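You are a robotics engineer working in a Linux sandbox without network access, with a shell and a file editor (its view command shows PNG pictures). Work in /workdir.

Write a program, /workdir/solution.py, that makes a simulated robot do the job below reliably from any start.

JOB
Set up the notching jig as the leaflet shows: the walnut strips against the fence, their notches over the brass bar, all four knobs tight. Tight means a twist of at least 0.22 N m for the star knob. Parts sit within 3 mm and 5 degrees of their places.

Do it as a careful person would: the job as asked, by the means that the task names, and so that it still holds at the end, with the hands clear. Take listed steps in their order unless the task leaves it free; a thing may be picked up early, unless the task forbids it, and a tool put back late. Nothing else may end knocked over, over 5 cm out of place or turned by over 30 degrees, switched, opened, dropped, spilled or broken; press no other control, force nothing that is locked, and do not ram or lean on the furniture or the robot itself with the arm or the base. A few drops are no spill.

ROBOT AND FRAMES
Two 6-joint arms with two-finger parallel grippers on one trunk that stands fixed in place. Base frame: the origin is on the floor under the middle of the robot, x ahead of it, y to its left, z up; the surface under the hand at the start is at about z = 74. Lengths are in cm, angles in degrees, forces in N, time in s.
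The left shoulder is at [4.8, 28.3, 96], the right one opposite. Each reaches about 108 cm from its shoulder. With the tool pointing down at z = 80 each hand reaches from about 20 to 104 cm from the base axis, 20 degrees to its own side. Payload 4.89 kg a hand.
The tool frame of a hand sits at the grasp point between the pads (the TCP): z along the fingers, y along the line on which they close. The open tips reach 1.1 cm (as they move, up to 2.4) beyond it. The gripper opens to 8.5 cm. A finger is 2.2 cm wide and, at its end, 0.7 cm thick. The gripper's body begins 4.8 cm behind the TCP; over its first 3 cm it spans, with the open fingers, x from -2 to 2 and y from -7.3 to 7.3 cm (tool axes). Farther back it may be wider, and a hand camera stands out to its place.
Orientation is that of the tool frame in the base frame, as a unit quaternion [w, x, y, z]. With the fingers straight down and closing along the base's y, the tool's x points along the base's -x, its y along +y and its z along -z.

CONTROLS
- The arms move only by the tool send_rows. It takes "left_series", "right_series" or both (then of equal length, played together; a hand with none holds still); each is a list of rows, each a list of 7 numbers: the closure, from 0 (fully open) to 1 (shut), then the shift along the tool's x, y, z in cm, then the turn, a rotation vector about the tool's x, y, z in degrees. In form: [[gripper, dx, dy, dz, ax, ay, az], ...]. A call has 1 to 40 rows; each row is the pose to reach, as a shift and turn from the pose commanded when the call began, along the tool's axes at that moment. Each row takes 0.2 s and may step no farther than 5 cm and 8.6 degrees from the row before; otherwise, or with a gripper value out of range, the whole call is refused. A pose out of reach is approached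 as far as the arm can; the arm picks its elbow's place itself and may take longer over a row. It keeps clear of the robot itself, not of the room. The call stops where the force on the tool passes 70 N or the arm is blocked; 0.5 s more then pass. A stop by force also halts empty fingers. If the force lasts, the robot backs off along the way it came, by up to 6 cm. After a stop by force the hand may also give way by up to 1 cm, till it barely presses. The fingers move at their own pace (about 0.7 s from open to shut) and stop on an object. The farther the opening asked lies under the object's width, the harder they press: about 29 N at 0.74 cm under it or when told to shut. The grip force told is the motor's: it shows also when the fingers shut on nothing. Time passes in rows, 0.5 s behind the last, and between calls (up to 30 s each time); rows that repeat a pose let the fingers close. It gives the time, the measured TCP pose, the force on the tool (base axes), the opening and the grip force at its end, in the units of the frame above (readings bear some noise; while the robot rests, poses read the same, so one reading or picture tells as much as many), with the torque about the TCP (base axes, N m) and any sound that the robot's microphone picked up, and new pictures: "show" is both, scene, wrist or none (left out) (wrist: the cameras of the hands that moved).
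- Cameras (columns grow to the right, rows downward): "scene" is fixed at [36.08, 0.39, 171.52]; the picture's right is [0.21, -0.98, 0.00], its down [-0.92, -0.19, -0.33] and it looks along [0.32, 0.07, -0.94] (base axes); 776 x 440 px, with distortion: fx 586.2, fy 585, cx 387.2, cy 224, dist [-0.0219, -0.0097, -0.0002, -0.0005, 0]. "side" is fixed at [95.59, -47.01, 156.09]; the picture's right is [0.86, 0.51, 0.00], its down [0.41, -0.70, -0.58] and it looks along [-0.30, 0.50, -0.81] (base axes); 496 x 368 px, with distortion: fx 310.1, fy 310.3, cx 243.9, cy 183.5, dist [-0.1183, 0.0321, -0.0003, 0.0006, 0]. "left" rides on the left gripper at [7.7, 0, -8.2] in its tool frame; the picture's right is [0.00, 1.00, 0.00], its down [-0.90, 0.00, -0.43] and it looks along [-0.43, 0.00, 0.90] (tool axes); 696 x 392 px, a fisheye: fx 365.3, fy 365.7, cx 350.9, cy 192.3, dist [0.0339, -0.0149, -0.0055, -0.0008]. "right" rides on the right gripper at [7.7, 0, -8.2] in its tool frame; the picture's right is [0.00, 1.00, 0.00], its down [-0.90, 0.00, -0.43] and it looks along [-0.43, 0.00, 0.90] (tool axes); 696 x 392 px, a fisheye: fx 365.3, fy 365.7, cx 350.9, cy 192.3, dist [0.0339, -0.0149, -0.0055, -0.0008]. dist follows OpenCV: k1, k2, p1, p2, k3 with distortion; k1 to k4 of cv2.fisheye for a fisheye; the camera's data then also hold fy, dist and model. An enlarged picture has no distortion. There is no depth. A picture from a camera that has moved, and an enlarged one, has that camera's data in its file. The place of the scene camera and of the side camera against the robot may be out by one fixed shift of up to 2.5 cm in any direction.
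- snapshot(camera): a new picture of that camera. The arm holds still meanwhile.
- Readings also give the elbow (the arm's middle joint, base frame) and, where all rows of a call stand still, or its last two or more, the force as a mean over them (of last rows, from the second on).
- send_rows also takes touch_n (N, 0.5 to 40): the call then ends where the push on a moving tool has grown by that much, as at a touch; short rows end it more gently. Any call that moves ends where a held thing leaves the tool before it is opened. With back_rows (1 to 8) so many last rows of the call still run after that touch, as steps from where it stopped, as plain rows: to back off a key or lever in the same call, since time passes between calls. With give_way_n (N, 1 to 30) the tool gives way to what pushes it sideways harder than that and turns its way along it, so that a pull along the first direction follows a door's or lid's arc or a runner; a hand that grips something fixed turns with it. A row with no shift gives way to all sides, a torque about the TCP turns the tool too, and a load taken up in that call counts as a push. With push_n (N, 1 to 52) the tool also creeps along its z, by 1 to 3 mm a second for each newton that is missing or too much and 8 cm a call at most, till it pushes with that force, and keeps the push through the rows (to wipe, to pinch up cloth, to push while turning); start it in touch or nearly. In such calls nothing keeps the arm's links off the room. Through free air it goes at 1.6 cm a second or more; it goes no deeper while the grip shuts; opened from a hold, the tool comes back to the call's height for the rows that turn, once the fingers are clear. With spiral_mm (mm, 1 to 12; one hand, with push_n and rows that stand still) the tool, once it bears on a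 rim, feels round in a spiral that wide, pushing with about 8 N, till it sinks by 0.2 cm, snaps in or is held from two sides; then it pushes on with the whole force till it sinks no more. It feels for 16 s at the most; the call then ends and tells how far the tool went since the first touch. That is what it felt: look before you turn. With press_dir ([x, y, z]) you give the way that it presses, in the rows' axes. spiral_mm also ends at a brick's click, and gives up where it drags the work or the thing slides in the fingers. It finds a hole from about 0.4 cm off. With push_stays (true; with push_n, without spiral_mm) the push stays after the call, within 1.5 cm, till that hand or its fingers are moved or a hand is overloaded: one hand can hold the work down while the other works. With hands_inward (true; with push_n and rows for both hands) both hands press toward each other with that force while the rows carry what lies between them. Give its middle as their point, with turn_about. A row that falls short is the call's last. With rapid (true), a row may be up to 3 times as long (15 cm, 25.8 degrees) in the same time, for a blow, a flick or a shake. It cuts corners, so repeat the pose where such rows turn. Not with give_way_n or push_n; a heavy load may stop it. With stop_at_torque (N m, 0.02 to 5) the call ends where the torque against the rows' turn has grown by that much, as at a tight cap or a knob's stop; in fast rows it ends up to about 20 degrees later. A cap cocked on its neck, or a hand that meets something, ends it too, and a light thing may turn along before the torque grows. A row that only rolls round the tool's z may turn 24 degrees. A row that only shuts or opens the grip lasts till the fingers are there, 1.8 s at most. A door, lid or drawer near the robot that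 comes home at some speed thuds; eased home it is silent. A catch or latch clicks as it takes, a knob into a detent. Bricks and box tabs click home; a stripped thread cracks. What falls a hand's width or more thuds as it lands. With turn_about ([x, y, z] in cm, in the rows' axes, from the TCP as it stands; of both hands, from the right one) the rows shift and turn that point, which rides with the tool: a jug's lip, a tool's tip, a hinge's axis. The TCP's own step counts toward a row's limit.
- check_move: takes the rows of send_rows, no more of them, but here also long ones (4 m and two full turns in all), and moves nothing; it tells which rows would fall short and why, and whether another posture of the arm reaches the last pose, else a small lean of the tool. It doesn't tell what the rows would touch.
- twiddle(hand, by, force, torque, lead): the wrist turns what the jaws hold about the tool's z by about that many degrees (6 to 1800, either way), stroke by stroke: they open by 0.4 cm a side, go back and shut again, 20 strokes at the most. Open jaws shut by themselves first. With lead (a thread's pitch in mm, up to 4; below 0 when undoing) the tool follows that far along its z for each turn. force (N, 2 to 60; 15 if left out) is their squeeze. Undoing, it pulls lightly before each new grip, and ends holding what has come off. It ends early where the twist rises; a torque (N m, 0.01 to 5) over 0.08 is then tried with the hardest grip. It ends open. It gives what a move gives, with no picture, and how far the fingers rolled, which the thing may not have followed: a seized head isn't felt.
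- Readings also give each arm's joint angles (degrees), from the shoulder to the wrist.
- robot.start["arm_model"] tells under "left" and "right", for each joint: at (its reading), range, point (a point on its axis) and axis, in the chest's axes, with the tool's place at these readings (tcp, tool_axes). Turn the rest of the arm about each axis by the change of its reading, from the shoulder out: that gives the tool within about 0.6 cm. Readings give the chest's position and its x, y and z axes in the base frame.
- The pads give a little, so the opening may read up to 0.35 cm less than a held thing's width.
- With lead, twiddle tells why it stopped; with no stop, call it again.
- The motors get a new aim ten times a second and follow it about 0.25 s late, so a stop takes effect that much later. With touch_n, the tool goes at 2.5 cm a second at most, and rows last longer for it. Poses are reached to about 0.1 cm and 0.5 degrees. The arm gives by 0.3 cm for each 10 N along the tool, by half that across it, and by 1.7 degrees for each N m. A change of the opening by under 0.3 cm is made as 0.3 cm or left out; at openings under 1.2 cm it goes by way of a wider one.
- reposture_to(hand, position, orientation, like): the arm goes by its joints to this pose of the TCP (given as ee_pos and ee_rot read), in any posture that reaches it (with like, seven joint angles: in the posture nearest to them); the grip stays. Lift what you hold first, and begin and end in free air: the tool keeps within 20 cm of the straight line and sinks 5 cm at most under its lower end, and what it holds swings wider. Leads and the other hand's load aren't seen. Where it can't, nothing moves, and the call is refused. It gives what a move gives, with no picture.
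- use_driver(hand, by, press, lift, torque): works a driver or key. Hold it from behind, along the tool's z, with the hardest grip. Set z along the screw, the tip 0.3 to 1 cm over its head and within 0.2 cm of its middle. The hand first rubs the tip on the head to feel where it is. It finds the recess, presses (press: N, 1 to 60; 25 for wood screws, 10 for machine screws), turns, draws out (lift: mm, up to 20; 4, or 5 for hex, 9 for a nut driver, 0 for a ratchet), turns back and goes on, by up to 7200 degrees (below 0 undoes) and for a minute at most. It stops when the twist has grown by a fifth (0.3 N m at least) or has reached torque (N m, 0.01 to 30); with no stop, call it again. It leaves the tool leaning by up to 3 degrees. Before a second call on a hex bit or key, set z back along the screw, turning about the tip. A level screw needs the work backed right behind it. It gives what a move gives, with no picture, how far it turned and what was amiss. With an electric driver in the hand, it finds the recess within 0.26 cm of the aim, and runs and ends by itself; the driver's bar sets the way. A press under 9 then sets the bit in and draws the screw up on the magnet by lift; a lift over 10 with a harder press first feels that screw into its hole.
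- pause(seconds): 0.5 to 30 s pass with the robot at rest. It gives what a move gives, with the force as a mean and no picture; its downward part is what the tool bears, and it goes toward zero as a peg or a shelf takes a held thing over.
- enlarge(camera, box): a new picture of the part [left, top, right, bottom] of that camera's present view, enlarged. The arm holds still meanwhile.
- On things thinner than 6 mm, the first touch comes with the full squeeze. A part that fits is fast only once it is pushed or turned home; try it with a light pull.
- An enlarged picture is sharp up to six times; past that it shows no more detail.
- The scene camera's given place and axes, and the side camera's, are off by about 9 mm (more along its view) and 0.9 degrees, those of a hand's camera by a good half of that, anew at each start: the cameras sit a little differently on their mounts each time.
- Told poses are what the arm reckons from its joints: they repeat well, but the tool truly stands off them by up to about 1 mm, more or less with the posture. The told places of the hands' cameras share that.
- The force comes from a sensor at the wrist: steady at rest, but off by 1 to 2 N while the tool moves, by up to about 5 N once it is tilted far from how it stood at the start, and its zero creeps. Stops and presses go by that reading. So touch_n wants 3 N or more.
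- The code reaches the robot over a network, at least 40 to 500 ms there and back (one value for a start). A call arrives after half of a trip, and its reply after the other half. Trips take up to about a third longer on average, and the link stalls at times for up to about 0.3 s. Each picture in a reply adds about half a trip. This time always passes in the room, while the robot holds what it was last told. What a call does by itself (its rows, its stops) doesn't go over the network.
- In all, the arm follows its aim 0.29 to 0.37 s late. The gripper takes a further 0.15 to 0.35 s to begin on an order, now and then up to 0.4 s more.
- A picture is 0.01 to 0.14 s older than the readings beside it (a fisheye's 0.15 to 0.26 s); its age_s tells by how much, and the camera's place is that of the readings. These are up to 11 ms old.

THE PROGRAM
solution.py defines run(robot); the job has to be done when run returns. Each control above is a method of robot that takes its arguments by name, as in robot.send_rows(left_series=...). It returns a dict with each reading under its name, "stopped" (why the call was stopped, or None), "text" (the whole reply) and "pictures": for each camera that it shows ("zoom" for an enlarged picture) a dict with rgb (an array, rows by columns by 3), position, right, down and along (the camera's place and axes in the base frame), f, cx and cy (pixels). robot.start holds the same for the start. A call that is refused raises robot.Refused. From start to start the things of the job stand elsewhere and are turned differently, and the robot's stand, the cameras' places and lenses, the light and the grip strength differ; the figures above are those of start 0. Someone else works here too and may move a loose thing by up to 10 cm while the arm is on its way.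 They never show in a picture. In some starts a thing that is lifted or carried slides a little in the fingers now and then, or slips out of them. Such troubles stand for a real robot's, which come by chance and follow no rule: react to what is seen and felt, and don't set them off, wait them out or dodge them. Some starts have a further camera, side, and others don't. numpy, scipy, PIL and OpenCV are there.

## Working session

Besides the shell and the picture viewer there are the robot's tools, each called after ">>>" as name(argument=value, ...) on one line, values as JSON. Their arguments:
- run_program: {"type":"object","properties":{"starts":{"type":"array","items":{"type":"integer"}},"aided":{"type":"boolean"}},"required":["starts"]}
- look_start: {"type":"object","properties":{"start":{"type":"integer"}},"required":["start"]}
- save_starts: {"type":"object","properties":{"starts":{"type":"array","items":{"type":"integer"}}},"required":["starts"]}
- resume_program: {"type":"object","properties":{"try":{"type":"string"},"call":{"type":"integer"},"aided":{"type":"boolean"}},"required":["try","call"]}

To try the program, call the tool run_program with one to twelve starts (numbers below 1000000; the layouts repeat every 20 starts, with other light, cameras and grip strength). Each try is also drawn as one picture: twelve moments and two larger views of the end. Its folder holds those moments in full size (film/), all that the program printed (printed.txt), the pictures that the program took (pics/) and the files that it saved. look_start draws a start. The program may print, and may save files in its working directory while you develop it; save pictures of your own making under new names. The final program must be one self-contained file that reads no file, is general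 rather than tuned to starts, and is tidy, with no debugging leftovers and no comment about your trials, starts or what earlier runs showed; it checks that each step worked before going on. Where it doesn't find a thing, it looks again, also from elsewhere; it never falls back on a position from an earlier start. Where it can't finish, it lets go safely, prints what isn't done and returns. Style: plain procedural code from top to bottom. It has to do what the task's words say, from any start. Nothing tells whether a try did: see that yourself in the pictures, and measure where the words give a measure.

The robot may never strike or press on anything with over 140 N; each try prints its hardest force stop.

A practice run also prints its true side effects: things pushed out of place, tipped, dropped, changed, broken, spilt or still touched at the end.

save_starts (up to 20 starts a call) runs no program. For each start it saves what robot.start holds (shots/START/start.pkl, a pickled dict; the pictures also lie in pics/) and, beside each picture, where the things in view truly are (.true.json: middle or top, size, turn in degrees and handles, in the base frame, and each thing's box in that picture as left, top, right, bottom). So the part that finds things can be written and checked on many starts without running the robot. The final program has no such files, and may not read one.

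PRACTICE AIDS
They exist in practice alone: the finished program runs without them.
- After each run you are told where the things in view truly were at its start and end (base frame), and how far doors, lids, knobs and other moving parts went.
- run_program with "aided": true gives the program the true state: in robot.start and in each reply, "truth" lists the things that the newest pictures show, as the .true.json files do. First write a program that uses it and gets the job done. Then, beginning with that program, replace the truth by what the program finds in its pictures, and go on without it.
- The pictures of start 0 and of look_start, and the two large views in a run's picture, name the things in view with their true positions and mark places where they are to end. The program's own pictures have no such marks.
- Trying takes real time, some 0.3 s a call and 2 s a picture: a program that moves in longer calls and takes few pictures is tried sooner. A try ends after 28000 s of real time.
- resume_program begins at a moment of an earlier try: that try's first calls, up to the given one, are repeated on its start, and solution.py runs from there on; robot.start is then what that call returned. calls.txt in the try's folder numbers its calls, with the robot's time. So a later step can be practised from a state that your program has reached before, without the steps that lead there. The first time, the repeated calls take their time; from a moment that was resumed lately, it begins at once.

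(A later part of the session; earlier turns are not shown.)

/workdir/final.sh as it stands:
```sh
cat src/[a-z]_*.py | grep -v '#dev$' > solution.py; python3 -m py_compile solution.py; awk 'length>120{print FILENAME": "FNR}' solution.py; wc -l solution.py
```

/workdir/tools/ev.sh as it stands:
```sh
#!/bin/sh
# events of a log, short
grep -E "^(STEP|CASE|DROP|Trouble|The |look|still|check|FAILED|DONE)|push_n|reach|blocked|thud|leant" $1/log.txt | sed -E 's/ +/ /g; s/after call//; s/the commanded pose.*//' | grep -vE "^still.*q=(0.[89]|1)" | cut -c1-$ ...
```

```bash
cd /workdir && sh final.sh && wc -l solution.py && sh tools/ev.sh runs/037_start187 | head -60
```

```text
1621 solution.py
1621 solution.py
STEP 0 the fence  45 clock 81.8
look #51 fence [48.26 -1.51 77.13] y98.91 t[-0.09 -0.1 ] q=0.89 [ 1. -0.09] ERR[ 0.06 0.09 -0.07] -0
 #66 126.1 send r {'push_n': 8} p[71.18 -2.05 81.63] y90.1 l0.4 F[-2.5 -1.4 7.3] T[0.02, 0.07, 0.01] g4.22/26.7 
 #67 130.8 send r {'push_n': 8, 'spiral_mm': 2} p[71.12 -2.13 78.87] y90.0 l1.6 F[-0.3 0.2 0.4] T[-0.05, 0.03, 0.03] g4.22/26.4 the right tool went si
check #76 fence [71.14 -2.19 79.13] y89.93 t[-0.26 -0.09] q=0.93 d=[-0.07 -0.04 -0.03] y-0.01 t[-0.25 -0.09] 1.0 ERR[ 0.04 0.11 -0.07] -0
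STEP 1 a knob on the fence  76 clock 146.8
look #82 knob [ 70.04 -29.79 76.32] y15.38 t[0.5 0.93] q=0.89 [1. 0.5] ERR[ 0.04 0.11 -0.08] 0
check #128 knob [71.11 9.05 81.61] y22.63 t[0.04 0.05] q=0.91 d=[-0. -0.03 0.05] y0.31 t[0.04 0.05] 0.96 ERR[0.01 0.05 0.01] 1
STEP 2 a knob on the fence  128 clock 306.0
look #134 knob [ 65.06 -22.36 76.41] y5.76 t[0.09 1.22] q=0.89 [1. 0.09] ERR[-0.04 0.04 0.01] -0
 #146 345.8 send r {'push_n': 8} p[ 71.04 -13.42 83.25] y12.7 l1.2 F[0.5 0.5 5.5] T[-0.06, -0.03, 0.04] g3.43/26.9 
check #180 knob [ 71.07 -13.4 81.54] y5.86 t[ 0.57 -0.07] q=0.90 d=[ 0. -0.04 -0.02] y0.23 t[ 0.56 -0.07] 0.94 ERR[-0.03 0.1 -0.06] -0
STEP 3 the brass bar  180 clock 469.5
look #187 bar [48.47 23.24 75.88] y-91.79 t[ 1.84 -149.91] q=0.85 [ 0.97 114.58] ERR[ 0.97 -0.06 -0.47] -2
still #189 bar [48.47 23.24 75.88] y-91.79 t[ 1.84 -149.91] q=0.20 ERR[ 0.97 -0.06 -0.47] -2
Trouble: the bar is no longer where it was seen.
look #201 bar [65.43 -2.21 77.38] y-0.02 t[-0.17 0.02] q=0.22 [ 0.4 -0.17] ERR[ 17.93 -25.51 1.03] 90
look #207 bar [65.61 -2.24 77.93] y-0.75 t[ -0.66 -14.06] q=0.25 [ 0.54 -0.69] ERR[ 18.11 -25.54 1.58] 89
look #213 bar [65.72 -4.27 79.88] y-0.08 t[-8.11 0.14] q=0.26 [ 0.47 -8.11] ERR[ 18.22 -27.57 3.53] 90
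look #222 bar [47.19 23.24 77.51] y91.60 t[11.1 -3.41] q=0.76 [ 0.95 11.12] ERR[-0.31 -0.06 1.16] 2
still #224 bar [47.19 23.24 77.51] y91.60 t[11.1 -3.41] q=0.36 ERR[-0.31 -0.06 1.16] 2
Trouble: the fingers missed the bar.
look #238 bar [65.16 -2.23 78.08] y-0.21 t[-0.78 -0.03] q=0.22 [ 0.4 -0.78] ERR[ 17.66 -25.53 1.73] 90
look #244 bar [65.66 -2.22 77.86] y-1.00 t[ -2.57 -14.33] q=0.27 [ 0.56 -2.67] ERR[ 18.16 -25.52 1.51] 89
look #250 bar [65.42 -4.57 80.44] y-0.13 t[-9.68 0.19] q=0.22 [ 0.45 -9.68] ERR[ 17.92 -27.87 4.09] 90
look #259 bar [47.52 23.38 76.27] y90.18 t[1.43 1.1 ] q=0.97 [1. 1.43] ERR[ 0.02 0.08 -0.08] 0
 #271 697.4 send l {'push_n': 8} p[65.73 -2.23 78.63] y-0.1 l1.9 F[ 3. -0.3 0.5] T[-0.02, -0.03, 0.02] g0.61/26.1 
check #280 bar [65.84 -2.15 76.9 ] y0.06 t[ 0.09 -0.08] q=0.99 d=[-0.04 0.04 0.15] y0.02 t[ 0.08 -0.08] 1.0 ERR[0.04 0.05 0.05] 0
STEP 4 strip 1  280 clock 714.1
look #286 strip [64.5 18.47 76.62] y-179.91 t[ 3.09 -0.11] q=0.90 [0.94 3.09] ERR[ 0. 0.07 -0.08] 0
check #310 strip [68.69 -2.15 77.92] y90.01 t[-0.63 0.13] q=0.97 d=[ 0.06 -0.06 -0.04] y-0.04 t[-0.63 0.14] 1.0 ERR[-0.01 0.05 -0.08] 0
STEP 5 strip 2  310 clock 776.7
look #316 strip [64.51 22.07 76.61] y-179.95 t[ 0.31 -0.13] q=0.88 [0.97 0.31] ERR[ 0.01 0.07 -0.09] 0
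check #340 strip [68.01 -2.17 77.9 ] y90.00 t[-0.25 0.07] q=0.92 d=[ 0.05 -0.08 -0.05] y-0.05 t[-0.25 0.08] 1.0 ERR[ 0.01 0.03 -0.1 ] -0
STEP 6 strip 3  340 clock 838.2
look #346 strip [64.5 25.66 76.61] y0.05 t[0.19 0.09] q=0.93 [0.95 0.19] ERR[ 0. 0.06 -0.09] 0
 #358 876.5 send l {'push_n': 8} p[65.09 1.78 79.25] y-90.0 l1.2 F[ 1. -0.1 5.4] T[0.22, 0.03, 0.02] g0.68/26.8 
check #371 strip [67.32 -2.21 77.84] y89.96 t[-0.41 0.34] q=0.91 d=[ 0.03 -0.12 -0.11] y-0.09 t[-0.41 0.35] 1.0 ERR[ 0.02 0.09 -0.16] -0
STEP 7 strip 4  371 clock 901.3
look #377 strip [64.49 29.28 76.63] y0.11 t[-2.2 0.1] q=0.89 [ 0.94 -2.2 ] ERR[-0.01 0.08 -0.07] 0
check #401 strip [66.6 -2.15 77.91] y89.96 t[-0.53 0.08] q=0.87 d=[ 0.03 -0.03 -0.05] y-0.10 t[-0.53 0.09] 0.99 ERR[ 0. 0.05 -0.09] -0
STEP 8 a hold-down arm  401 clock 962.5
look #408 arm [ 52.62 -24.1 76.41] y-23.78 t[ 0.15 14.7 ] q=0.86 [1. 0.16] ERR[-0.09 0.06 -0.06] 0
 #420 1004.6 send r {'push_n': 8} p[63.46 5.02 80.44] y-0.3 l0.5 F[ 0. -0.9 6.4] T[0.01, 0.24, 0.06] g2.41/27.1 
check #429 arm [63.46 5. 79.13] y-0.39 t[0.03 0.08] q=0.89 d=[-0.05 -0.05 -0.02] y-0.27 t[0.01 0.08] 0.98 ERR[ 0.06 0.1 -0.07] -0
STEP 9 a hold-down arm  429 clock 1021.5
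look #435 arm [ 45.92 -35.28 76.37] y87.53 t[ 0.77 14.85] q=0.86 [1. 0.8] ERR[-0.08 0.12 -0.11] -0
 #447 1060.6 send r {'push_n': 8} p[63.39 -9.41 81.16] y-0.3 l0.2 F[-2.6 -1.3 9.1] T[0.01, -0.08, 0.04] g2.41/26.5 
 #448 1063.1 send r {'push_n': 8, 'spiral_mm': 2} p[63.51 -9.39 80.37] y-0.1 l0.5 F[-0.4 -0.1 0.4] T[-0.01, -0.07, 0.05] g2.41/27.4 the right tool wen
check #457 arm [63.51 -9.38 79.14] y-0.09 t[-0. -0.04] q=0.87 d=[ 0.04 -0.03 -0.01] y-0.02 t[-0.02 -0.04] 0.99 ERR[ 0.01 0.12 -0.06] -0
STEP 10 a knob on a hold-down arm  457 clock 1079.3
look #463 knob [ 63.13 -31.57 76.34] y34.51 t[ 0.53 -0.25] q=0.85 [1. 0.53] ERR[-0.07 0.03 -0.06] -0
check #519 knob [63.47 5.02 81.56] y7.10 t[0.26 0.13] q=0.91 d=[ 0.02 -0.03 0.02] y-0.02 t[0.24 0.14] 0.99 ERR[ 0.07 0.12 -0.04] 0
STEP 11 a knob on a hold-down arm  519 clock 1246.3
look #525 knob [ 80.13 -32.7 76.36] y28.43 t[0.66 0.78] q=0.89 [1. 0.66] ERR[ 0.03 0. -0.04] -1
 #537 1293.0 send r {'push_n': 8} p[63.34 -9.49 83.85] y17.2 l1.3 F[-0.5 -1.7 10.3] T[0.02, -0.04, 0.05] g3.43/27.3 
 #538 1297.0 send r {'push_n': 8, 'spiral_mm': 2} p[63.43 -9.44 83.17] y17.2 l1.4 F[ 0.5 -0.1 0.5] T[0.12, -0.03, 0.06] g3.43/27.3 the right tool went
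check #581 knob [63.46 -9.43 81.54] y-5.07 t[0.15 0.24] q=0.94 d=[ 0.01 -0.02 -0. ] y-0.31 t[0.13 0.24] 1.0 ERR[ 0.06 0.07 -0.06] -0
DONE troubles 2
```

```bash
cd /workdir && sed -n 1,420p solution.py
```

```text
"""Sets up the notching jig: fence, two knobs, brass bar, four strips, two hold-down arms, two knobs.

Lengths are in cm, angles in degrees. A pose is a pair (position, rotation matrix) in the base frame.
"""
import cv2
import numpy as np
from scipy.spatial.transform import Rotation

HANDS = ("left", "right")
OTHER = {"left": "right", "right": "left"}
SIDE = {"left": 1, "right": -1}
UP = np.array([0.0, 0.0, 1.0])
FINGERS_DOWN = np.diag([-1.0, 1.0, -1.0])
FULL_GAP = 8.5
SHOULDER = (4.8, 28.3)

# What the program has learnt so far: readings, camera corrections, where the board and the placed parts are.
S = {}


class Failed(Exception):
    """A step did not work."""


# ---------------------------------------------------------------- geometry

def turn(*vector):
    return cv2.Rodrigues(np.radians(np.array(vector, float).ravel()))[0]


def turn_z(angle):
    return turn(0, 0, angle)


def turn_vector(rotation):
    return Rotation.from_matrix(rotation).as_rotvec(degrees=True)


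def wrap(angle, period=360.0):
    return (angle + period / 2) % period - period / 2


def unit(vector):
    return vector / (np.linalg.norm(vector, axis=-1, keepdims=True) + 1e-12)


def chain(a, b):
    return a[0] + a[1] @ b[0], a[1] @ b[1]


def inverse(a):
    return -a[1].T @ a[0], a[1].T


def place_points(pose, points):
    return np.asarray(points, float) @ pose[1].T + pose[0]


def level(position, yaw=0.0):
    return np.array(position, float), turn_z(yaw)


def raised(pose, height):
    return pose[0] + height * UP, pose[1]


def heading(rotation):
    """The turn about the vertical, told by the y axis, which stays level in tools and parts."""
    return np.degrees(np.arctan2(-rotation[0, 1], rotation[1, 1]))


def lean(rotation):
    return np.degrees(np.arccos(np.clip(abs(rotation[2, 2]), 0, 1)))


def roll_of(pose):
    """How far a part is turned about its length."""
    return np.degrees(np.arctan2(pose[1][2, 1], pose[1][2, 2]))


def pointing_down(yaw, pitch=0.0):
    return turn_z(yaw) @ FINGERS_DOWN @ turn(0, pitch, 0)


def on_board(x, y, z, yaw=0.0):
    return chain(S["board"], level((x, y, z), yaw))


def from_board(point):
    return place_points(inverse(S["board"]), point)


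def over_board(points, margin=1.0):
    return np.all(np.abs(from_board(points)[..., :2]) < np.add((8, 15.5), margin), axis=-1)


# ---------------------------------------------------------------- moving

def call(name, **arguments):
    try:
        reply = getattr(S["robot"], name)(**arguments)
    except S["robot"].Refused as refusal:
        raise Failed("the robot refused a call: %s" % refusal)
    S["now"].update({key: value for key, value in reply.items() if key.startswith(HANDS)})
    return reply


def tool(hand):
    w, x, y, z = S["now"][hand + "_ee_rot"]
    return np.array(S["now"][hand + "_ee_pos"]) + S["shift"][hand], Rotation.from_quat([x, y, z, w]).as_matrix()


def gap(hand):
    return S["now"][hand + "_finger_gap"]


def force(hand):
    return np.array(S["now"][hand + "_contact_force"], float)


def twist(hand):
    """The torque (N m) against a clockwise turn of the tool, as seen from above."""
    return S["now"][hand + "_torque"][2]


def tip_depth(opening):
    """How far the finger tips reach beyond the TCP; they swing on an arc."""
    return np.sqrt(5.7 ** 2 - (opening / 2 - 0.55) ** 2) - 3.25


def wrist_middle(hand, position):
    """The tool's heading at which the wrist is in the middle of its range: straight away from the shoulder."""
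    return np.degrees(np.arctan2(position[1] - SHOULDER[1] * SIDE[hand], position[0] - SHOULDER[0]))


def wrist_yaw(hand, pose):
    """The heading, counted so that it lies within the range that the wrist can turn through."""
    middle = wrist_middle(hand, pose[0])
    return middle + wrap(heading(pose[1]) - middle)


def rows_to(hand, start, goals, step):
    """Poses from start through the goals, in steps that one row may take."""
    poses = []
    for goal in goals:
        yaw0, yaw1 = wrist_yaw(hand, start), wrist_yaw(hand, goal)
        rest = turn_z(-yaw0) @ start[1]
        tilt = turn_vector(rest.T @ turn_z(-yaw1) @ goal[1])
        count = int(max(np.linalg.norm(goal[0] - start[0]) / step, (abs(yaw1 - yaw0) + np.linalg.norm(tilt)) / 8)) + 1
        for share in np.arange(1, count + 1) / count:
            poses.append((start[0] + share * (goal[0] - start[0]),
                          turn_z(yaw0 + share * (yaw1 - yaw0)) @ rest @ turn(share * tilt)))
        start = goal
    return poses


def closure(hand, opening=None):
    if opening is not None:
        S["closure"][hand] = float(np.clip(1 - opening / FULL_GAP, 0, 1))
    return S["closure"][hand]


def send(hand, rows, **options):
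    """Runs the rows; tells whether they ended at the touch or the twist that the options ask for."""
    why = call("send_rows", **{hand + "_series": rows}, **options)["stopped"]
    if why and ("left the tool" in why or not ("asked" in why or "spiral_mm" in options)):
        raise Failed("the %s hand was stopped: %s" % (hand, why))
    return bool(why)


def move(hand, *goals, opening=None, step=4.0, rest=0, **options):
    """Takes the tool through the goals in straight lines; tells whether a touch ended that."""
    poses = rows_to(hand, tool(hand), goals or [tool(hand)], step)
    poses += [poses[-1]] * rest
    while poses:
        start, rows = inverse(tool(hand)), []
        while poses and len(rows) < 40:
            shift, rotation = chain(start, poses[0])
            if rows and np.linalg.norm(turn_vector(rotation)) > 168:
                break
            rows.append([closure(hand, opening), *map(float, shift), *map(float, turn_vector(rotation))])
            poses.pop(0)
        if send(hand, rows, **options):
            return True
        if poses:
            poses = rows_to(hand, tool(hand), poses[:1], step) + poses[1:]
    return False


def nudge(hand, shift, **options):
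    position, rotation = tool(hand)
    return move(hand, (position + np.array(shift, float), rotation), **options)


def set_fingers(hand, opening):
    move(hand, opening=opening, rest=1)


def press(hand, newtons, **options):
    send(hand, [[closure(hand), 0, 0, 0, 0, 0, 0]] * 3, push_n=newtons, **options)


def rolling(hand, angle, step=22, sink=0.0):
    """Rows that turn the tool about its own axis, clockwise as seen from above."""
    count = int(np.ceil(abs(angle) / step))
    return [[closure(hand), 0, 0, sink * k / count, 0, 0, angle * k / count] for k in range(1, count + 1)]


def travel(hand, goal, height, **options):
    """Rises to the height, crosses over in front of the leaflet, which stands behind the board, and comes down."""
    way = [raised(pose, max(0, height - pose[0][2])) for pose in (tool(hand), goal)]
    if S["board"] and np.linalg.norm(way[1][0] - way[0][0]) > 15:
        way[1:1] = [(position - max(0, from_board(position)[0] - 8) * S["board"][1][:, 0], rotation)
                    for position, rotation in way]
    way = [tool(hand), *way, goal]
    steps = [pose for before, pose in zip(way, way[1:]) if np.linalg.norm(pose[0] - before[0]) > 0.5]
    move(hand, *steps[:-1], goal, **options)


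def feel_way(hand, goal, near, **options):
    """Goes on after a touch on the way, unless that proves firm; tells whether the tool came near the goal."""
    left = np.inf
    while move(hand, goal, **options):
        before, left = left, np.linalg.norm(goal[0] - tool(hand)[0])
        if left < near or left > before - 0.25:
            return left < near
    return True


def venture(hand, *goals, **options):
    """Moves slowly among things that may be in the way, and rises again at a touch; tells whether it got there."""
    if move(hand, *goals, step=1.5, rest=2, touch_n=8, **options):
        nudge(hand, 5 * UP, rest=2)
        return False
    return True


def away_from_leaflet(point):
    """The heading at which a hand over this point has its camera clear of the leaflet."""
    x, y, _ = from_board(point)
    return -np.sign(y) * np.clip(6 * (x - 3), 0, 60)


def park(hand):
    spot = np.array([50.0, 46.0 * SIDE[hand], S["table"] + 30])
    if np.linalg.norm(tool(hand)[0] - spot) > 2:
        travel(hand, (spot, pointing_down(0)), S["table"] + 16)


def hand_for(point):
    """The hand on the point's side of the board; the other one gets out of its way."""
    hand = "left" if point[1] > S["board"][0][1] + 5 else "right"
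    park(OTHER[hand])
    return hand


# ---------------------------------------------------------------- cameras

def make_view(camera, picture):
    """A picture with its camera's told pose (axes as columns) and, for a hand, the fingers that are in its way."""
    view = dict(picture, camera=camera, blocks=[])
    u, _, vt = np.linalg.svd(np.array([picture["right"], picture["down"], picture["along"]], float).T)
    view["told"] = np.array(picture["position"], float), u @ vt
    view["smooth"] = cv2.GaussianBlur(np.float32(picture["rgb"] * S["gain"][camera]), (0, 0), 0.8)
    if camera in HANDS:
        view["tool"] = tool(camera)
        view["blocks"] = finger_blocks(tool(camera), gap(camera))
    return view


def finger_blocks(pose, opening):
    """Boxes (pose, low corner, high corner) that hold the fingers and the gripper's body."""
    half, tip = opening / 2, tip_depth(opening)
    boxes = [((-2.2, -7.5, -16), (2.2, 7.5, -4.6))]
    for sign in (1, -1):
        for low, high in (((-1.25, half - 0.03, -5), (1.25, half + 1.0, tip + 0.15)),
                          ((-1.5, half + 0.6, -5), (1.5, half + 2.4, tip - 1.8))):
            corners = np.array([low, high]) * (1, sign, 1)
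            boxes.append((corners.min(0), corners.max(0)))
    return [(pose, np.array(low, float), np.array(high, float)) for low, high in boxes]


def camera_pose(view, correction=None):
    """The told pose, put right by a shift and turn on the mount (6 numbers) and a shift in the base frame."""
    if correction is None:
        correction = S["correction"][view["camera"]]
    position, rotation = chain(view["told"], (correction[:3], turn(correction[3:])))
    return position + S["camera shift"][view["camera"]], rotation


def project(view, points, correction=None):
    position, rotation = camera_pose(view, correction)
    local = (np.asarray(points, float) - position) @ rotation
    depth = np.maximum(local[..., 2], 1e-3)
    x, y = local[..., 0] / depth, local[..., 1] / depth
    k, r2 = view.get("dist"), x * x + y * y
    if k is not None and view["model"] == "fisheye":
        radius = np.sqrt(r2) + 1e-12
        angle = np.arctan(radius)
        scale = angle * np.polyval([*k[::-1], 1], angle ** 2) / radius
        x, y = x * scale, y * scale
    elif k is not None:
        scale = np.polyval([k[4], k[1], k[0], 1], np.minimum(r2, 1.2))
        x, y = (x * scale + 2 * k[2] * x * y + k[3] * (r2 + 2 * x * x),
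                y * scale + k[2] * (r2 + 2 * y * y) + 2 * k[3] * x * y)
    return np.stack([view["f"] * x + view["cx"], view.get("fy", view["f"]) * y + view["cy"]], -1)


def in_picture(view, pixels, margin=2):
    height, width = view["rgb"].shape[:2]
    return ((pixels > margin) & (pixels < (width - 1 - margin, height - 1 - margin))).all(-1)


def inside(points, blocks):
    """Which points lie in one of the boxes."""
    found = np.zeros(points.shape[:-1], bool)
    for pose, low, high in blocks:
        local = place_points(inverse(pose), points)
        found |= np.all((low < local) & (local < high), axis=-1)
    return found


def behind(view, points, blocks):
    """Which points lie behind one of the boxes."""
    eye = camera_pose(view)[0]
    found = np.zeros(points.shape[:-1], bool)
    for (position, rotation), low, high in blocks:
        origin, rays = (eye - position) @ rotation, (points - eye) @ rotation + 1e-9
        a, b = (low - origin) / rays, (high - origin) / rays
        enter, leave = np.minimum(a, b).max(-1), np.maximum(a, b).min(-1)
        found |= (enter < leave) & (enter < 0.997) & (leave > 0)
    return found


def hidden(view, points, blocks=()):
    """Which points lie behind the fingers or behind other boxes."""
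    return behind(view, points, [*view["blocks"], *blocks])


def colours_at(view, points, blocks=()):
    """The colours of those points that the view shows."""
    pixels = project(view, points)
    columns, rows = np.round(pixels[in_picture(view, pixels) & ~hidden(view, points, blocks)]).astype(int).T
    return view["smooth"][rows, columns]


def pixel_size(view, point):
    return np.linalg.norm(point - camera_pose(view)[0]) / view["f"]


def snapshot(camera):
    return make_view(camera, call("snapshot", camera=camera)["pictures"][camera])


def close_up(hand, point, radius):
    """An enlarged picture of what lies within the radius of the point."""
    view = dict(S["lens"][hand], told=chain(tool(hand), S["mount"][hand]))
    height, width = view["rgb"].shape[:2]
    half = np.clip(radius / pixel_size(view, point), 60, height / 2 - 2)
    middle = np.clip(project(view, point), half, (width - half, height - half))
    box = [int(value) for value in (*(middle - half), *(middle + half))]
    return make_view(hand, call("enlarge", camera=hand, box=box)["pictures"]["zoom"])


def viewpoint(hand, point, distance, yaw=0.0, pitch=0.0, above=0.0):
    """The tool's pose at which the camera has the point so many degrees above its picture's middle."""
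    rotation = pointing_down(yaw, pitch)
    seen = chain(S["mount"][hand], (distance * turn(above, 0, 0) @ UP, np.eye(3)))[0]
    return np.array(point, float) - rotation @ seen, rotation


# ---------------------------------------------------------------- shapes
# A shape is an array of samples of its edges: point, tangent and the normals of the two faces that meet there.

def edge(start, end, normal_a, normal_b, spacing, least=3):
    start, end = np.array(start, float), np.array(end, float)
    count = max(least, int(np.linalg.norm(end - start) / spacing))
    return [(start + share * (end - start), unit(end - start), normal_a, normal_b)
            for share in (np.arange(count) + 1) / (count + 1)]


def outline(corners, z, spacing):
    """A closed line that is drawn on a level face."""
    return [sample for a, b in zip(corners, np.roll(corners, -1, 0))
            for sample in edge((*a, z), (*b, z), UP, UP, spacing)]


def rectangle(x0, x1, y0, y1):
    return np.array([(x0, y0), (x1, y0), (x1, y1), (x0, y1)], float)


def round_points(x, y, z, radius, count, ripple):
    """Points and tangents of a level circle; with a ripple, of a six-pointed star."""
    angles = (np.arange(count) + 0.5) * 2 * np.pi / count
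    reach = radius + ripple * np.cos(6 * angles)
    points = np.stack([x + reach * np.cos(angles), y + reach * np.sin(angles), np.full(count, z)], 1)
    return points, unit(np.roll(points, -1, 0) - np.roll(points, 1, 0))


def ring(x, y, z, radius, count=16, ripple=0.0, normal=UP):
    """A round line that is drawn on a level face."""
    return [(point, way, normal, normal) for point, way in zip(*round_points(x, y, z, radius, count, ripple))]


def drum(top, bottom, radius, count, ripple=0.0):
    """The edges of a round body that show only where they make its outline."""
    samples = []
    points, ways = round_points(0, 0, 0, radius, count, ripple)
    for point, way, next_way in zip(points, ways, np.roll(ways, -1, 0)):
        outward = np.cross(way, UP)
        samples += [(point + top * UP, way, outward, UP), (point + bottom * UP, way, outward, -UP)]
        samples += edge(point + bottom * UP, point + top * UP, outward, np.cross(next_way, UP), 0.3)
    return samples


def prism(profile, half_width, spacing):
    """The edges of an anticlockwise (x, z) profile that is drawn out along y."""
    corners = np.array([(x, 0, z) for x, z in profile], float)
    across, samples = np.array([0.0, 1.0, 0.0]), []
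    normals = np.cross(across, unit(np.roll(corners, -1, 0) - corners))
```

```bash
cd /workdir && sed -n 420,830p solution.py
```

```text
    normals = np.cross(across, unit(np.roll(corners, -1, 0) - corners))
    for i, corner in enumerate(corners):
        following = corners[(i + 1) % len(corners)]
        for side in (across, -across):
            samples += edge(corner + half_width * side, following + half_width * side, normals[i], side, spacing, 7)
        samples += edge(corner - half_width * across, corner + half_width * across, normals[i - 1], normals[i],
                        min(spacing, half_width / 3))
    return samples


def block(half_length, half_width, height, spacing):
    return prism([(-half_length, -height), (half_length, -height), (half_length, 0), (-half_length, 0)],
                 half_width, spacing)


# Each thing has its origin on its top face, at its middle or its hole, and its length along x.
# The board alone is longer in y: its x runs from the hold-down studs toward the fence.
BOARD_HEIGHT = 2.0
STUD_TOP = 4.6
SLOT_DEPTH = 0.9
FENCE_STUDS = [(5.6, 11.2), (5.6, -11.2)]
ARM_STUDS = [(-2.0, 7.2), (-2.0, -7.2)]
SLOT = rectangle(-2.65, 3.45, -0.325, 0.325)
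MARK = rectangle(-3.02, 8.0, -3.9, -3.3)
ARM_PROFILE = [(-4.2, -3.2), (-2.8, -3.2), (-2.8, -1.2), (5.2, -1.2), (5.2, -0.3), (4.7, 0), (-4.2, 0)]
STRIP_PROFILE = [(-10.8, -2), (-0.33, -2), (-0.33, -1), (0.33, -1), (0.33, -2), (10.8, -2), (10.8, 0), (-10.8, 0)]
SHAPES = {
    "board": outline(rectangle(-8, 8, -15.5, 15.5), 0, 1.0) + outline(SLOT, 0, 0.4) + outline(MARK, 0, 0.6),
    "fence": block(15, 2.1, 3.2, 0.8) + [sample for x in (-11.2, 11.2) for sample in ring(x, 0, 0, 0.45)],
    "bar": prism(rectangle(-2.98, 2.98, -1.68, -0.025), 0.275, 0.25),
    "strip": prism(STRIP_PROFILE, 0.35, 0.5),
    "arm": prism(ARM_PROFILE, 1.2, 0.4) + ring(0, 0, 0, 0.45) + ring(0, 0, -1.2, 0.45, normal=-UP),
    "knob": (ring(0, 0, 0, 0.5, 24) + ring(0, 0, 0, 0.655, 48, 0.1) + ring(0, 0, -2.4, 0.44, 24, normal=-UP)
             + drum(-0.12, -1.3, 1.71, 72, 0.25) + drum(-1.55, -2.4, 1.04, 36)),
}
SHAPES = {kind: np.array(samples, float) for kind, samples in SHAPES.items()}
BOXES = {
    "board": [((-8, -15.5, -2), (8, 15.5, 0))],
    "fence": [((-15, -2.1, -3.2), (15, 2.1, 0))],
    "bar": [((-3, -0.3, -1.7), (3, 0.3, 0))],
    "strip": [((-10.8, -0.35, -2), (10.8, 0.35, 0))],
    "arm": [((-4.2, -1.2, -1.2), (4.7, 1.2, 0)), ((-4.2, -1.2, -3.2), (-2.8, 1.2, -1.2))],
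    "knob": [((-1.1, -1.4, -1.5), (1.1, 1.4, 0)), ((-1.5, -0.55, -1.5), (1.5, 0.55, 0)),
             ((-0.7, -0.7, -2.4), (0.7, 0.7, -1.5))],
}
SYMMETRY = {"board": 360, "fence": 180, "bar": 180, "strip": 180, "arm": 360, "knob": 60}


def middle_of(kind, pose):
    low, high = BOXES[kind][0]
    return place_points(pose, (np.array(low) + high) / 2)


def bottom_of(kind, pose):
    """The height of the part's lowest point."""
    return place_points(pose, SHAPES[kind][:, 0])[:, 2].min()


def blocks_of(kind, pose, grown=0.0):
    return [(pose, np.array(low) - grown, np.array(high) + grown) for low, high in BOXES[kind]]


def grid_in(low, high, counts):
    return np.stack(np.meshgrid(*map(np.linspace, low, high, counts)), -1).reshape(-1, 3)


def blocks_like(kinds, grown):
    """The boxes of those parts of these kinds that are already placed."""
    return [box for part in S["placed"] if part[0] in kinds for box in blocks_of(*part, grown)]


def placed_blocks():
    return blocks_of("board", S["board"], -0.02) + blocks_like(BOXES, -0.02)


def in_jig(points):
    """Which points lie in a placed part, in a stud, or well down in the board."""
    studs = [(on_board(*stud, 0), np.array([-0.4, -0.4, 0]), np.array([0.4, 0.4, STUD_TOP]))
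             for stud in FENCE_STUDS + ARM_STUDS]
    return inside(points, blocks_like(BOXES, 0) + studs + blocks_of("board", raised(S["board"], -0.7)))


# ---------------------------------------------------------------- fitting shapes to pictures

def visible_samples(view, kind, pose, blocks):
    shape = SHAPES[kind]
    points = place_points(pose, shape[:, 0])
    sight = unit(camera_pose(view)[0] - points)
    facing = np.sort(np.einsum("nij,nj->ni", shape[:, 2:] @ pose[1].T, sight), axis=1)
    sharp = (shape[:, 2] == shape[:, 3]).all(1) | (kind != "knob")
    shown = (sharp & (facing[:, 0] > 0.2)) | ((facing[:, 0] < 0) & (facing[:, 1] > 0))
    shown &= in_picture(view, project(view, points), 5)
    return shape[shown & ~hidden(view, points, [*blocks, *blocks_of(kind, pose, -0.04)])]


def find_edges(view, pose, samples, reach):
    """For each sample: the nearby edge in the picture, the normal it was sought along, and its contrast."""
    points = place_points(pose, samples[:, 0])
    pixels = project(view, points)
    along = unit(project(view, points + 0.02 * samples[:, 1] @ pose[1].T) - pixels)
    normals = along[:, ::-1] * (-1, 1)
    steps = np.arange(-reach - 1.5, reach + 1.51, 0.5)
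    profile = 0
    for slide in (-1.5, 0, 1.5):
        grid = ((pixels + slide * along)[:, None] + steps[:, None] * normals[:, None]).astype(np.float32)
        profile += cv2.remap(view["smooth"], grid, None, cv2.INTER_LINEAR, borderMode=cv2.BORDER_REPLICATE) / 3
    slope, steps = np.linalg.norm(profile[:, 4:] - profile[:, :-4], axis=2), steps[2:-2]
    before, middle, after = slope[:, :-2], slope[:, 1:-1], slope[:, 2:]
    peaks = middle * ((middle >= after) & (middle > before))
    best = np.arange(len(pixels)), np.argmax(np.sqrt(peaks) * np.exp(-0.5 * (steps[1:-1] / reach) ** 2), axis=1)
    fine = 0.5 * (before[best] - after[best]) / np.minimum(before[best] - 2 * middle[best] + after[best], -1e-6)
    offsets = steps[1:-1][best[1]] + 0.5 * np.clip(fine, -1, 1)
    return pixels + offsets[:, None] * normals, normals, peaks[best]


def fit_numbers(kind, views, model, spread, reaches, blocks=()):
    """Finds the numbers, each near zero within its spread, at which model(numbers) -> (pose, camera correction)
    lays the shape on the pictures' edges. Gives them with the share of the visible samples that lie on an edge."""
    spread, numbers, share = np.array(spread, float), np.zeros(len(spread)), 0.0
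    for reach in reaches:
        pose, correction = model(numbers)
        matches, shown = [], 0
        for view in views:
            if correction is not None:
                S["correction"][view["camera"]] = correction
            samples = visible_samples(view, kind, pose, blocks)
            if len(samples):
                size = pixel_size(view, place_points(pose, samples[:, 0].mean(0)))
                pixels = max(2.5, reach / size)
                found, normals, contrast = find_edges(view, pose, samples, pixels)
                good = contrast > 5
                matches.append((view, samples[good, 0], found[good], normals[good], max(0.6, pixels / 4),
                                max(1.2, 0.06 / size)))
                shown += len(samples)
        if sum(len(match[1]) for match in matches) < 10:
            return numbers, 0.0

        def misses(values):
            at, fix = model(values)
            return np.concatenate([((project(view, place_points(at, points), fix) - found) * normals).sum(1)
                                   for view, points, found, normals, _, _ in matches])

        scale, near = (np.concatenate([np.full(len(match[1]), match[i]) for match in matches]) for i in (4, 5))
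        miss = misses(numbers)
        slopes = np.stack([(misses(numbers + 1e-3 * axis) - miss) / 1e-3 for axis in np.eye(len(spread))], 1)
        change = np.zeros(len(spread))
        for _ in range(8):
            weights = 0.25 / (scale ** 2 + (miss + slopes @ change) ** 2)
            change = -np.linalg.solve(slopes.T @ (weights[:, None] * slopes) + np.diag(spread ** -2),
                                      slopes.T @ (weights * miss) + numbers / spread ** 2)
        numbers = numbers + change
        share = np.sum(np.abs(miss + slopes @ change) < near) / shown
    return numbers, share


def fit(kind, pose, views, spread, reaches=(0.5, 0.3, 0.15, 0.08, 0.05), blocks=(), axes=None):
    """The pose near the given one that fits the pictures, and how well it does (0 to 1).
    The spread tells how far it may be off: three shifts and three turns along the axes (those of the base)."""
    axes = np.eye(3) if axes is None else axes

    def model(numbers):
        return (pose[0] + axes @ numbers[:3], turn(axes @ numbers[3:]) @ pose[1]), None

    numbers, share = fit_numbers(kind, views, model, spread, reaches, blocks)
    return model(numbers)[0], share


def best_fit(kind, guesses, views, spread, enough=2.0, **options):
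    """The best of the fits that start from the guesses; stops at one that is good enough."""
    best = guesses[0], 0.0
    for guess in guesses:
        best = max(best, fit(kind, guess, views, spread, **options), key=lambda result: result[1])
        if best[1] >= enough:
            break
    return best


# ---------------------------------------------------------------- searching pictures

CELL = {"board": 0.3, "fence": 0.2, "bar": 0.1, "strip": 0.12, "arm": 0.15, "knob": 0.12}


def shows_placed(view, points, kind, grown):
    """Which points lie, for the camera, in line with a part of this kind that is already placed."""
    return behind(view, 2 * points - camera_pose(view)[0], blocks_like([kind], grown))


def plan_view(view, middle, size, cell, kind=None):
    """A level square round the middle as seen from straight above: its points, their shades, and which of them
    may show a loose part of this kind."""
    steps = np.arange(-size, size, cell)
    points = middle + np.stack(np.meshgrid(steps, steps, [0.0], indexing="ij"), -1)[:, :, 0]
    pixels = project(view, points)
    colours = cv2.remap(view["smooth"], pixels.astype(np.float32), None, cv2.INTER_LINEAR,
                        borderMode=cv2.BORDER_REPLICATE)
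    seen = in_picture(view, pixels) & ~hidden(view, points) & ~shows_placed(view, points, kind, 0.25)
    return points, np.log(colours + 15), seen


def edge_maps(shades, seen):
    """For edges that run in each of 18 directions: how clearly one passes through each cell."""
    gx, gy = np.gradient(cv2.GaussianBlur(shades, (0, 0), 0.7), axis=(0, 1))
    xx, xy, yy = ((a * b).sum(-1) for a, b in ((gx, gx), (gx, gy), (gy, gy)))
    strength = np.sqrt(xx + yy) + 1e-6
    clear = seen * np.minimum(strength / 0.08, 1) * (strength / cv2.dilate(strength, np.ones((5, 5)))) ** 0.7
    return [(clear * ((xx * s * s - 2 * xy * s * c + yy * c * c) / strength ** 2) ** 6).astype(np.float32)
            for c, s in ((np.cos(angle), np.sin(angle)) for angle in np.radians(np.arange(0, 180, 10)))]


def ramp(values, low, high):
    return np.clip((values - low) / (high - low), 0, 1)


def material(kind, shades):
    """How much each colour looks like the stuff that this kind of thing is made of."""
    red, green, blue = np.moveaxis(shades, -1, 0)
    if kind == "board":
        return np.ones_like(red)
    if kind == "knob":
        tint = np.maximum(np.abs(2 * green - red - blue - 0.05) / 0.12, np.abs(red - blue - 0.07) / 0.25)
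        return ramp(tint, 1.7, 0.7) * ramp(np.exp(green), 160, 125)
    if kind == "strip":
        return ramp(red - green, 0.02, 0.08) * ramp(red + blue - 2 * green, -0.14, -0.06)
    warm = ramp(red - green, -0.08, -0.02)
    if kind == "bar":
        yellow, glaring = ramp(green - blue, 0.42, 0.58), ramp(np.exp(green), 205, 235)
        return warm * (0.4 + 0.6 * np.maximum(yellow, glaring))
    walnut = ramp(red + blue - 2 * green, -0.09, -0.03) * ramp(np.exp(green), 150, 110)
    return warm * (1 - walnut)


def spine_of(kind):
    """Points along the part's middle; for the knob, round its hole."""
    if kind == "knob":
        return round_points(0, 0, -0.7, 1.1, 16, 0)[0]
    low, high = np.array(BOXES[kind][0])
    return np.linspace(0.95 * low, 0.95 * high, 16) * (1, 0, 0) + (0, 0, (low[2] + high[2]) / 2)


def search(kind, view, middle, size, count=6, rest=np.eye(3)):
    """The poses that agree best with the picture, with their scores. The part is turned as the rest says,
    and the lowest point of its shape is at the middle's height."""
    shape = SHAPES[kind] @ rest.T
    samples = shape[shape[:, 2:, 2].max(1) > 0.8]
    samples = samples[np.linspace(0, len(samples) - 1, min(70, len(samples))).astype(int)]
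    centre = (samples[:, 0].min(0) + samples[:, 0].max(0)) / 2
    centre[2] = np.median(samples[:, 0, 2])
    samples[:, 0] -= centre
    spine = spine_of(kind) @ rest.T - centre
    lengthwise = np.abs(samples[:, 1, 0]) > 0.7
    side = np.where(lengthwise, samples[:, 0, 1], samples[:, 0, 0]) > 0
    groups = [(samples[(lengthwise == long) & (side == which)], 0.3 if long else 0.2)
              for long in (True, False) for which in (True, False)]
    radius, cell = np.linalg.norm(samples[:, 0], axis=1).max(), CELL[kind]
    margin = int(radius / cell) + 2
    top = middle + (centre[2] - shape[:, 0, 2].min()) * UP
    points, shades, seen = plan_view(view, top, size + margin * cell, cell, kind)
    maps, stuff, inner = edge_maps(shades, seen), material(kind, shades), len(points) - 2 * margin

    def shifted(cells, offset):
        i, j = np.round(offset[:2] / cell).astype(int) + margin
        return cells[i:i + inner, j:j + inner]

    best, yaws = np.zeros((2, inner, inner), np.float32)
    for yaw in np.arange(0, SYMMETRY[kind], min(5, np.degrees(1.5 * cell / radius))):
        score = sum(shifted(stuff, point) for point in spine @ turn_z(yaw).T) / len(spine)
        for group, weight in groups:
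            score *= (sum(shifted(maps[round(np.degrees(np.arctan2(way[1], way[0])) / 10) % 18], point)
                          for point, way in group[:, :2] @ turn_z(yaw).T) / len(group)) ** weight
        yaws[score > best] = yaw
        best = np.maximum(best, score)
    found = []
    for _ in range(count):
        i, j = np.unravel_index(np.argmax(best), best.shape)
        found.append((float(best[i, j]), chain(level(points[i + margin, j + margin], yaws[i, j]), (-centre, rest))))
        reach = 0.5 * radius * turn_z(yaws[i, j])[1::-1, 0] / cell
        cv2.line(best, np.int32((j, i) - reach), np.int32((j, i) + reach), 0, int(2.4 / cell))
    return found


def dark_spots(view, middle, size, count=6):
    """Where the picture shows a dark patch as big as a knob, as (score, point)."""
    cell = CELL["knob"]
    points, shades, seen = plan_view(view, middle, size + 3, cell, "knob")
    darker = cv2.medianBlur(np.uint8(40 * shades[..., 1]), int(4 / cell) * 2 + 1) / 40 - shades[..., 1]
    dark = np.float32(seen * material("knob", shades) * ramp(darker, -0.3, -0.1) * np.clip(0.7 + darker, 0.7, 1))
    reach = cell * np.hypot(*np.mgrid[-26:27, -26:27])
    body, round_it = (cv2.filter2D(dark, -1, part / part.sum()) for part in (reach < 1.5, abs(reach - 2.7) < 0.4))
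    best, found = body * (1 - round_it) ** 2, []
    for _ in range(count):
        i, j = np.unravel_index(np.argmax(best), best.shape)
        found.append((float(best[i, j]), points[i, j]))
        cv2.circle(best, (int(j), int(i)), int(2.6 / cell), 0, -1)
    return found


def looks_like(kind, views, pose, blocks=()):
    """How much of the part, were it at this pose, shows the right stuff in the pictures (0 to 1).
    What lies in front of a placed part of its kind tells nothing."""
    low, high = np.array(BOXES[kind][0]) + np.array([[0.15], [-0.15]])
    points = place_points(pose, spine_of(kind) if kind == "knob" else grid_in(low, high, (12, 2, 4)))
    if kind == "bar":
        points = points[points[:, 2] > points[:, 2].max() - 0.15] + 0.15 * UP
    colours = np.vstack([colours_at(view, points[~shows_placed(view, points, kind, 0.1)], blocks) for view in views])
    return material(kind, np.log(colours + 15)).mean() if len(colours) else 0.0


# ---------------------------------------------------------------- finding the board

LYING = (0.5, 0.5, 0.01, 0.02, 0.02, 2)
BOARD_COLOUR = np.array([1.14, 1.0, 0.745])


def board_in(view, middle, size):
    """The board in a picture whose camera is only roughly placed, or None."""
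    guesses = [(position, rotation @ turn_z(yaw)) for _, (position, rotation) in search("board", view, middle, size, 4)
               for yaw in (0, 180)]
    (position, rotation), share = best_fit("board", guesses, [view], (2, 2, 2, 0.5, 0.5, 3), 0.93,
                                           reaches=(0.9, 0.7, 0.5, 0.3, 0.2, 0.15))
    return level((*position[:2], middle[2]), heading(rotation)) if share > 0.88 else None


def find_board():
    """Finds the board roughly: in the first pictures, else by looking over the table with a hand."""
    middle = np.array([68.0, 0.0, S["table"] + BOARD_HEIGHT])
    for camera, picture in S["robot"].start["pictures"].items():
        S["board"] = board_in(make_view(camera, picture), middle, 30)
        if S["board"]:
            return
    park("left")
    for spot in middle + np.array([(0, 0, 0), (-8, -20, 0), (-8, 20, 0), (-20, 0, 0)]):
        move("right", viewpoint("right", spot, 42, 0, 5), rest=2)
        S["board"] = board_in(snapshot("right"), spot, 25)
        if S["board"]:
            return
    raise Failed("the board is nowhere to be seen")


def balance_colours(hand, views):
    """Takes the colour cast out of the hand's camera, going by the board in the view where it glares least."""
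    points = place_points(S["board"], [(x, y, 0) for x in range(-7, 8) for y in range(-14, 15)])
    colour = min((np.median(colours_at(view, points), axis=0) for view in views), key=sum)
    S["gain"][hand] = S["gain"][hand] * BOARD_COLOUR * colour[1] / colour


def views_of_board(hand):
    """Pictures of the board from several sides and heights."""
    views = []
    for aside, yaw, pitch, distance in ((0, 0, 15, 34), (12, 0, -5, 22), (0, 0, -20, 24), (0, 50, 10, 26),
                                        (0, 100, -5, 21), (-12, 0, -5, 22), (0, -100, -5, 21), (0, -50, 10, 26)):
        point = on_board(0, aside * SIDE[hand], 0)[0]
        move(hand, viewpoint(hand, point, distance, yaw * SIDE[hand], pitch), rest=2)
        views.append(close_up(hand, point, 20))
        if len(views) == 1:
            S["board"] = board_in(views[0], point, 14) or S["board"]
    return views


def calibrate(hand):
    """Learns from pictures of the board how the camera sits on this hand; gives where this hand sees the board."""
    def model(numbers):
        return (S["board"][0] + numbers[:3], turn_z(numbers[3]) @ S["board"][1]), numbers[4:]

    park(OTHER[hand])
    for _ in range(3):
        views = views_of_board(hand)
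        terms = np.vstack([np.hstack([view["tool"][1], np.eye(3)]) for view in views])
        offsets = np.concatenate([view["told"][0] - view["tool"][0] for view in views])
        mount, drift = np.split(np.linalg.lstsq(terms, offsets, rcond=None)[0], 2)
        S["mount"][hand], S["camera shift"][hand] = (mount, S["mount"][hand][1]), -drift
        numbers, share = fit_numbers("board", views, model, (1, 1, 1, 2, 1, 1, 1, 1, 1, 1),
                                     (1.2, 1.0, 0.7, 0.4, 0.25, 0.12, 0.08, 0.05))
        if share > 0.8:
            S["board"], S["correction"][hand] = model(numbers)
            balance_colours(hand, views)
            return S["board"][0]
        S["correction"][hand] = np.zeros(6)
    raise Failed("the %s camera does not make out the board" % hand)


def get_bearings():
    """Finds the board, and makes both hands and their cameras agree on where it is."""
    find_board()
    difference = -calibrate("right") + calibrate("left")
    if np.linalg.norm(difference) < 0.25:
        S["shift"]["right"] = S["shift"]["right"] + difference
        S["camera shift"]["right"] = S["camera shift"]["right"] + difference
    S["table"] = S["board"][0][2] - BOARD_HEIGHT


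def set_board(board):
    change = chain(board, inverse(S["board"]))
    S["placed"] = [(kind, chain(change, pose)) for kind, pose in S["placed"]]
    S["board"] = board


def look_at_board(hand, load=()):
    """Measures the board from above; gives the picture. The load is what the hand holds: (kind, pose in the hand)."""
    for distance in (31, 42, 36):
        middle = S["board"][0]
        travel(hand, viewpoint(hand, middle, distance, 0, 0, 9), middle[2] + 11, rest=2)
        view = close_up(hand, middle, 20) if distance == 31 else snapshot(hand)
        if load:
            view["blocks"] += blocks_of(load[0], chain(tool(hand), load[1]), 0.4)
        before, best = S["board"], (S["board"], 0.0)
        for guess in [before] + [pose for _, pose in search("board", view, middle, 14, 3)]:
            set_board(guess)
            best = max(best, fit("board", guess, [view], LYING, blocks=placed_blocks()), key=lambda result: result[1])
            if best[1] > 0.85:
                break
        set_board(best[0] if best[1] > 0.7 else before)
```

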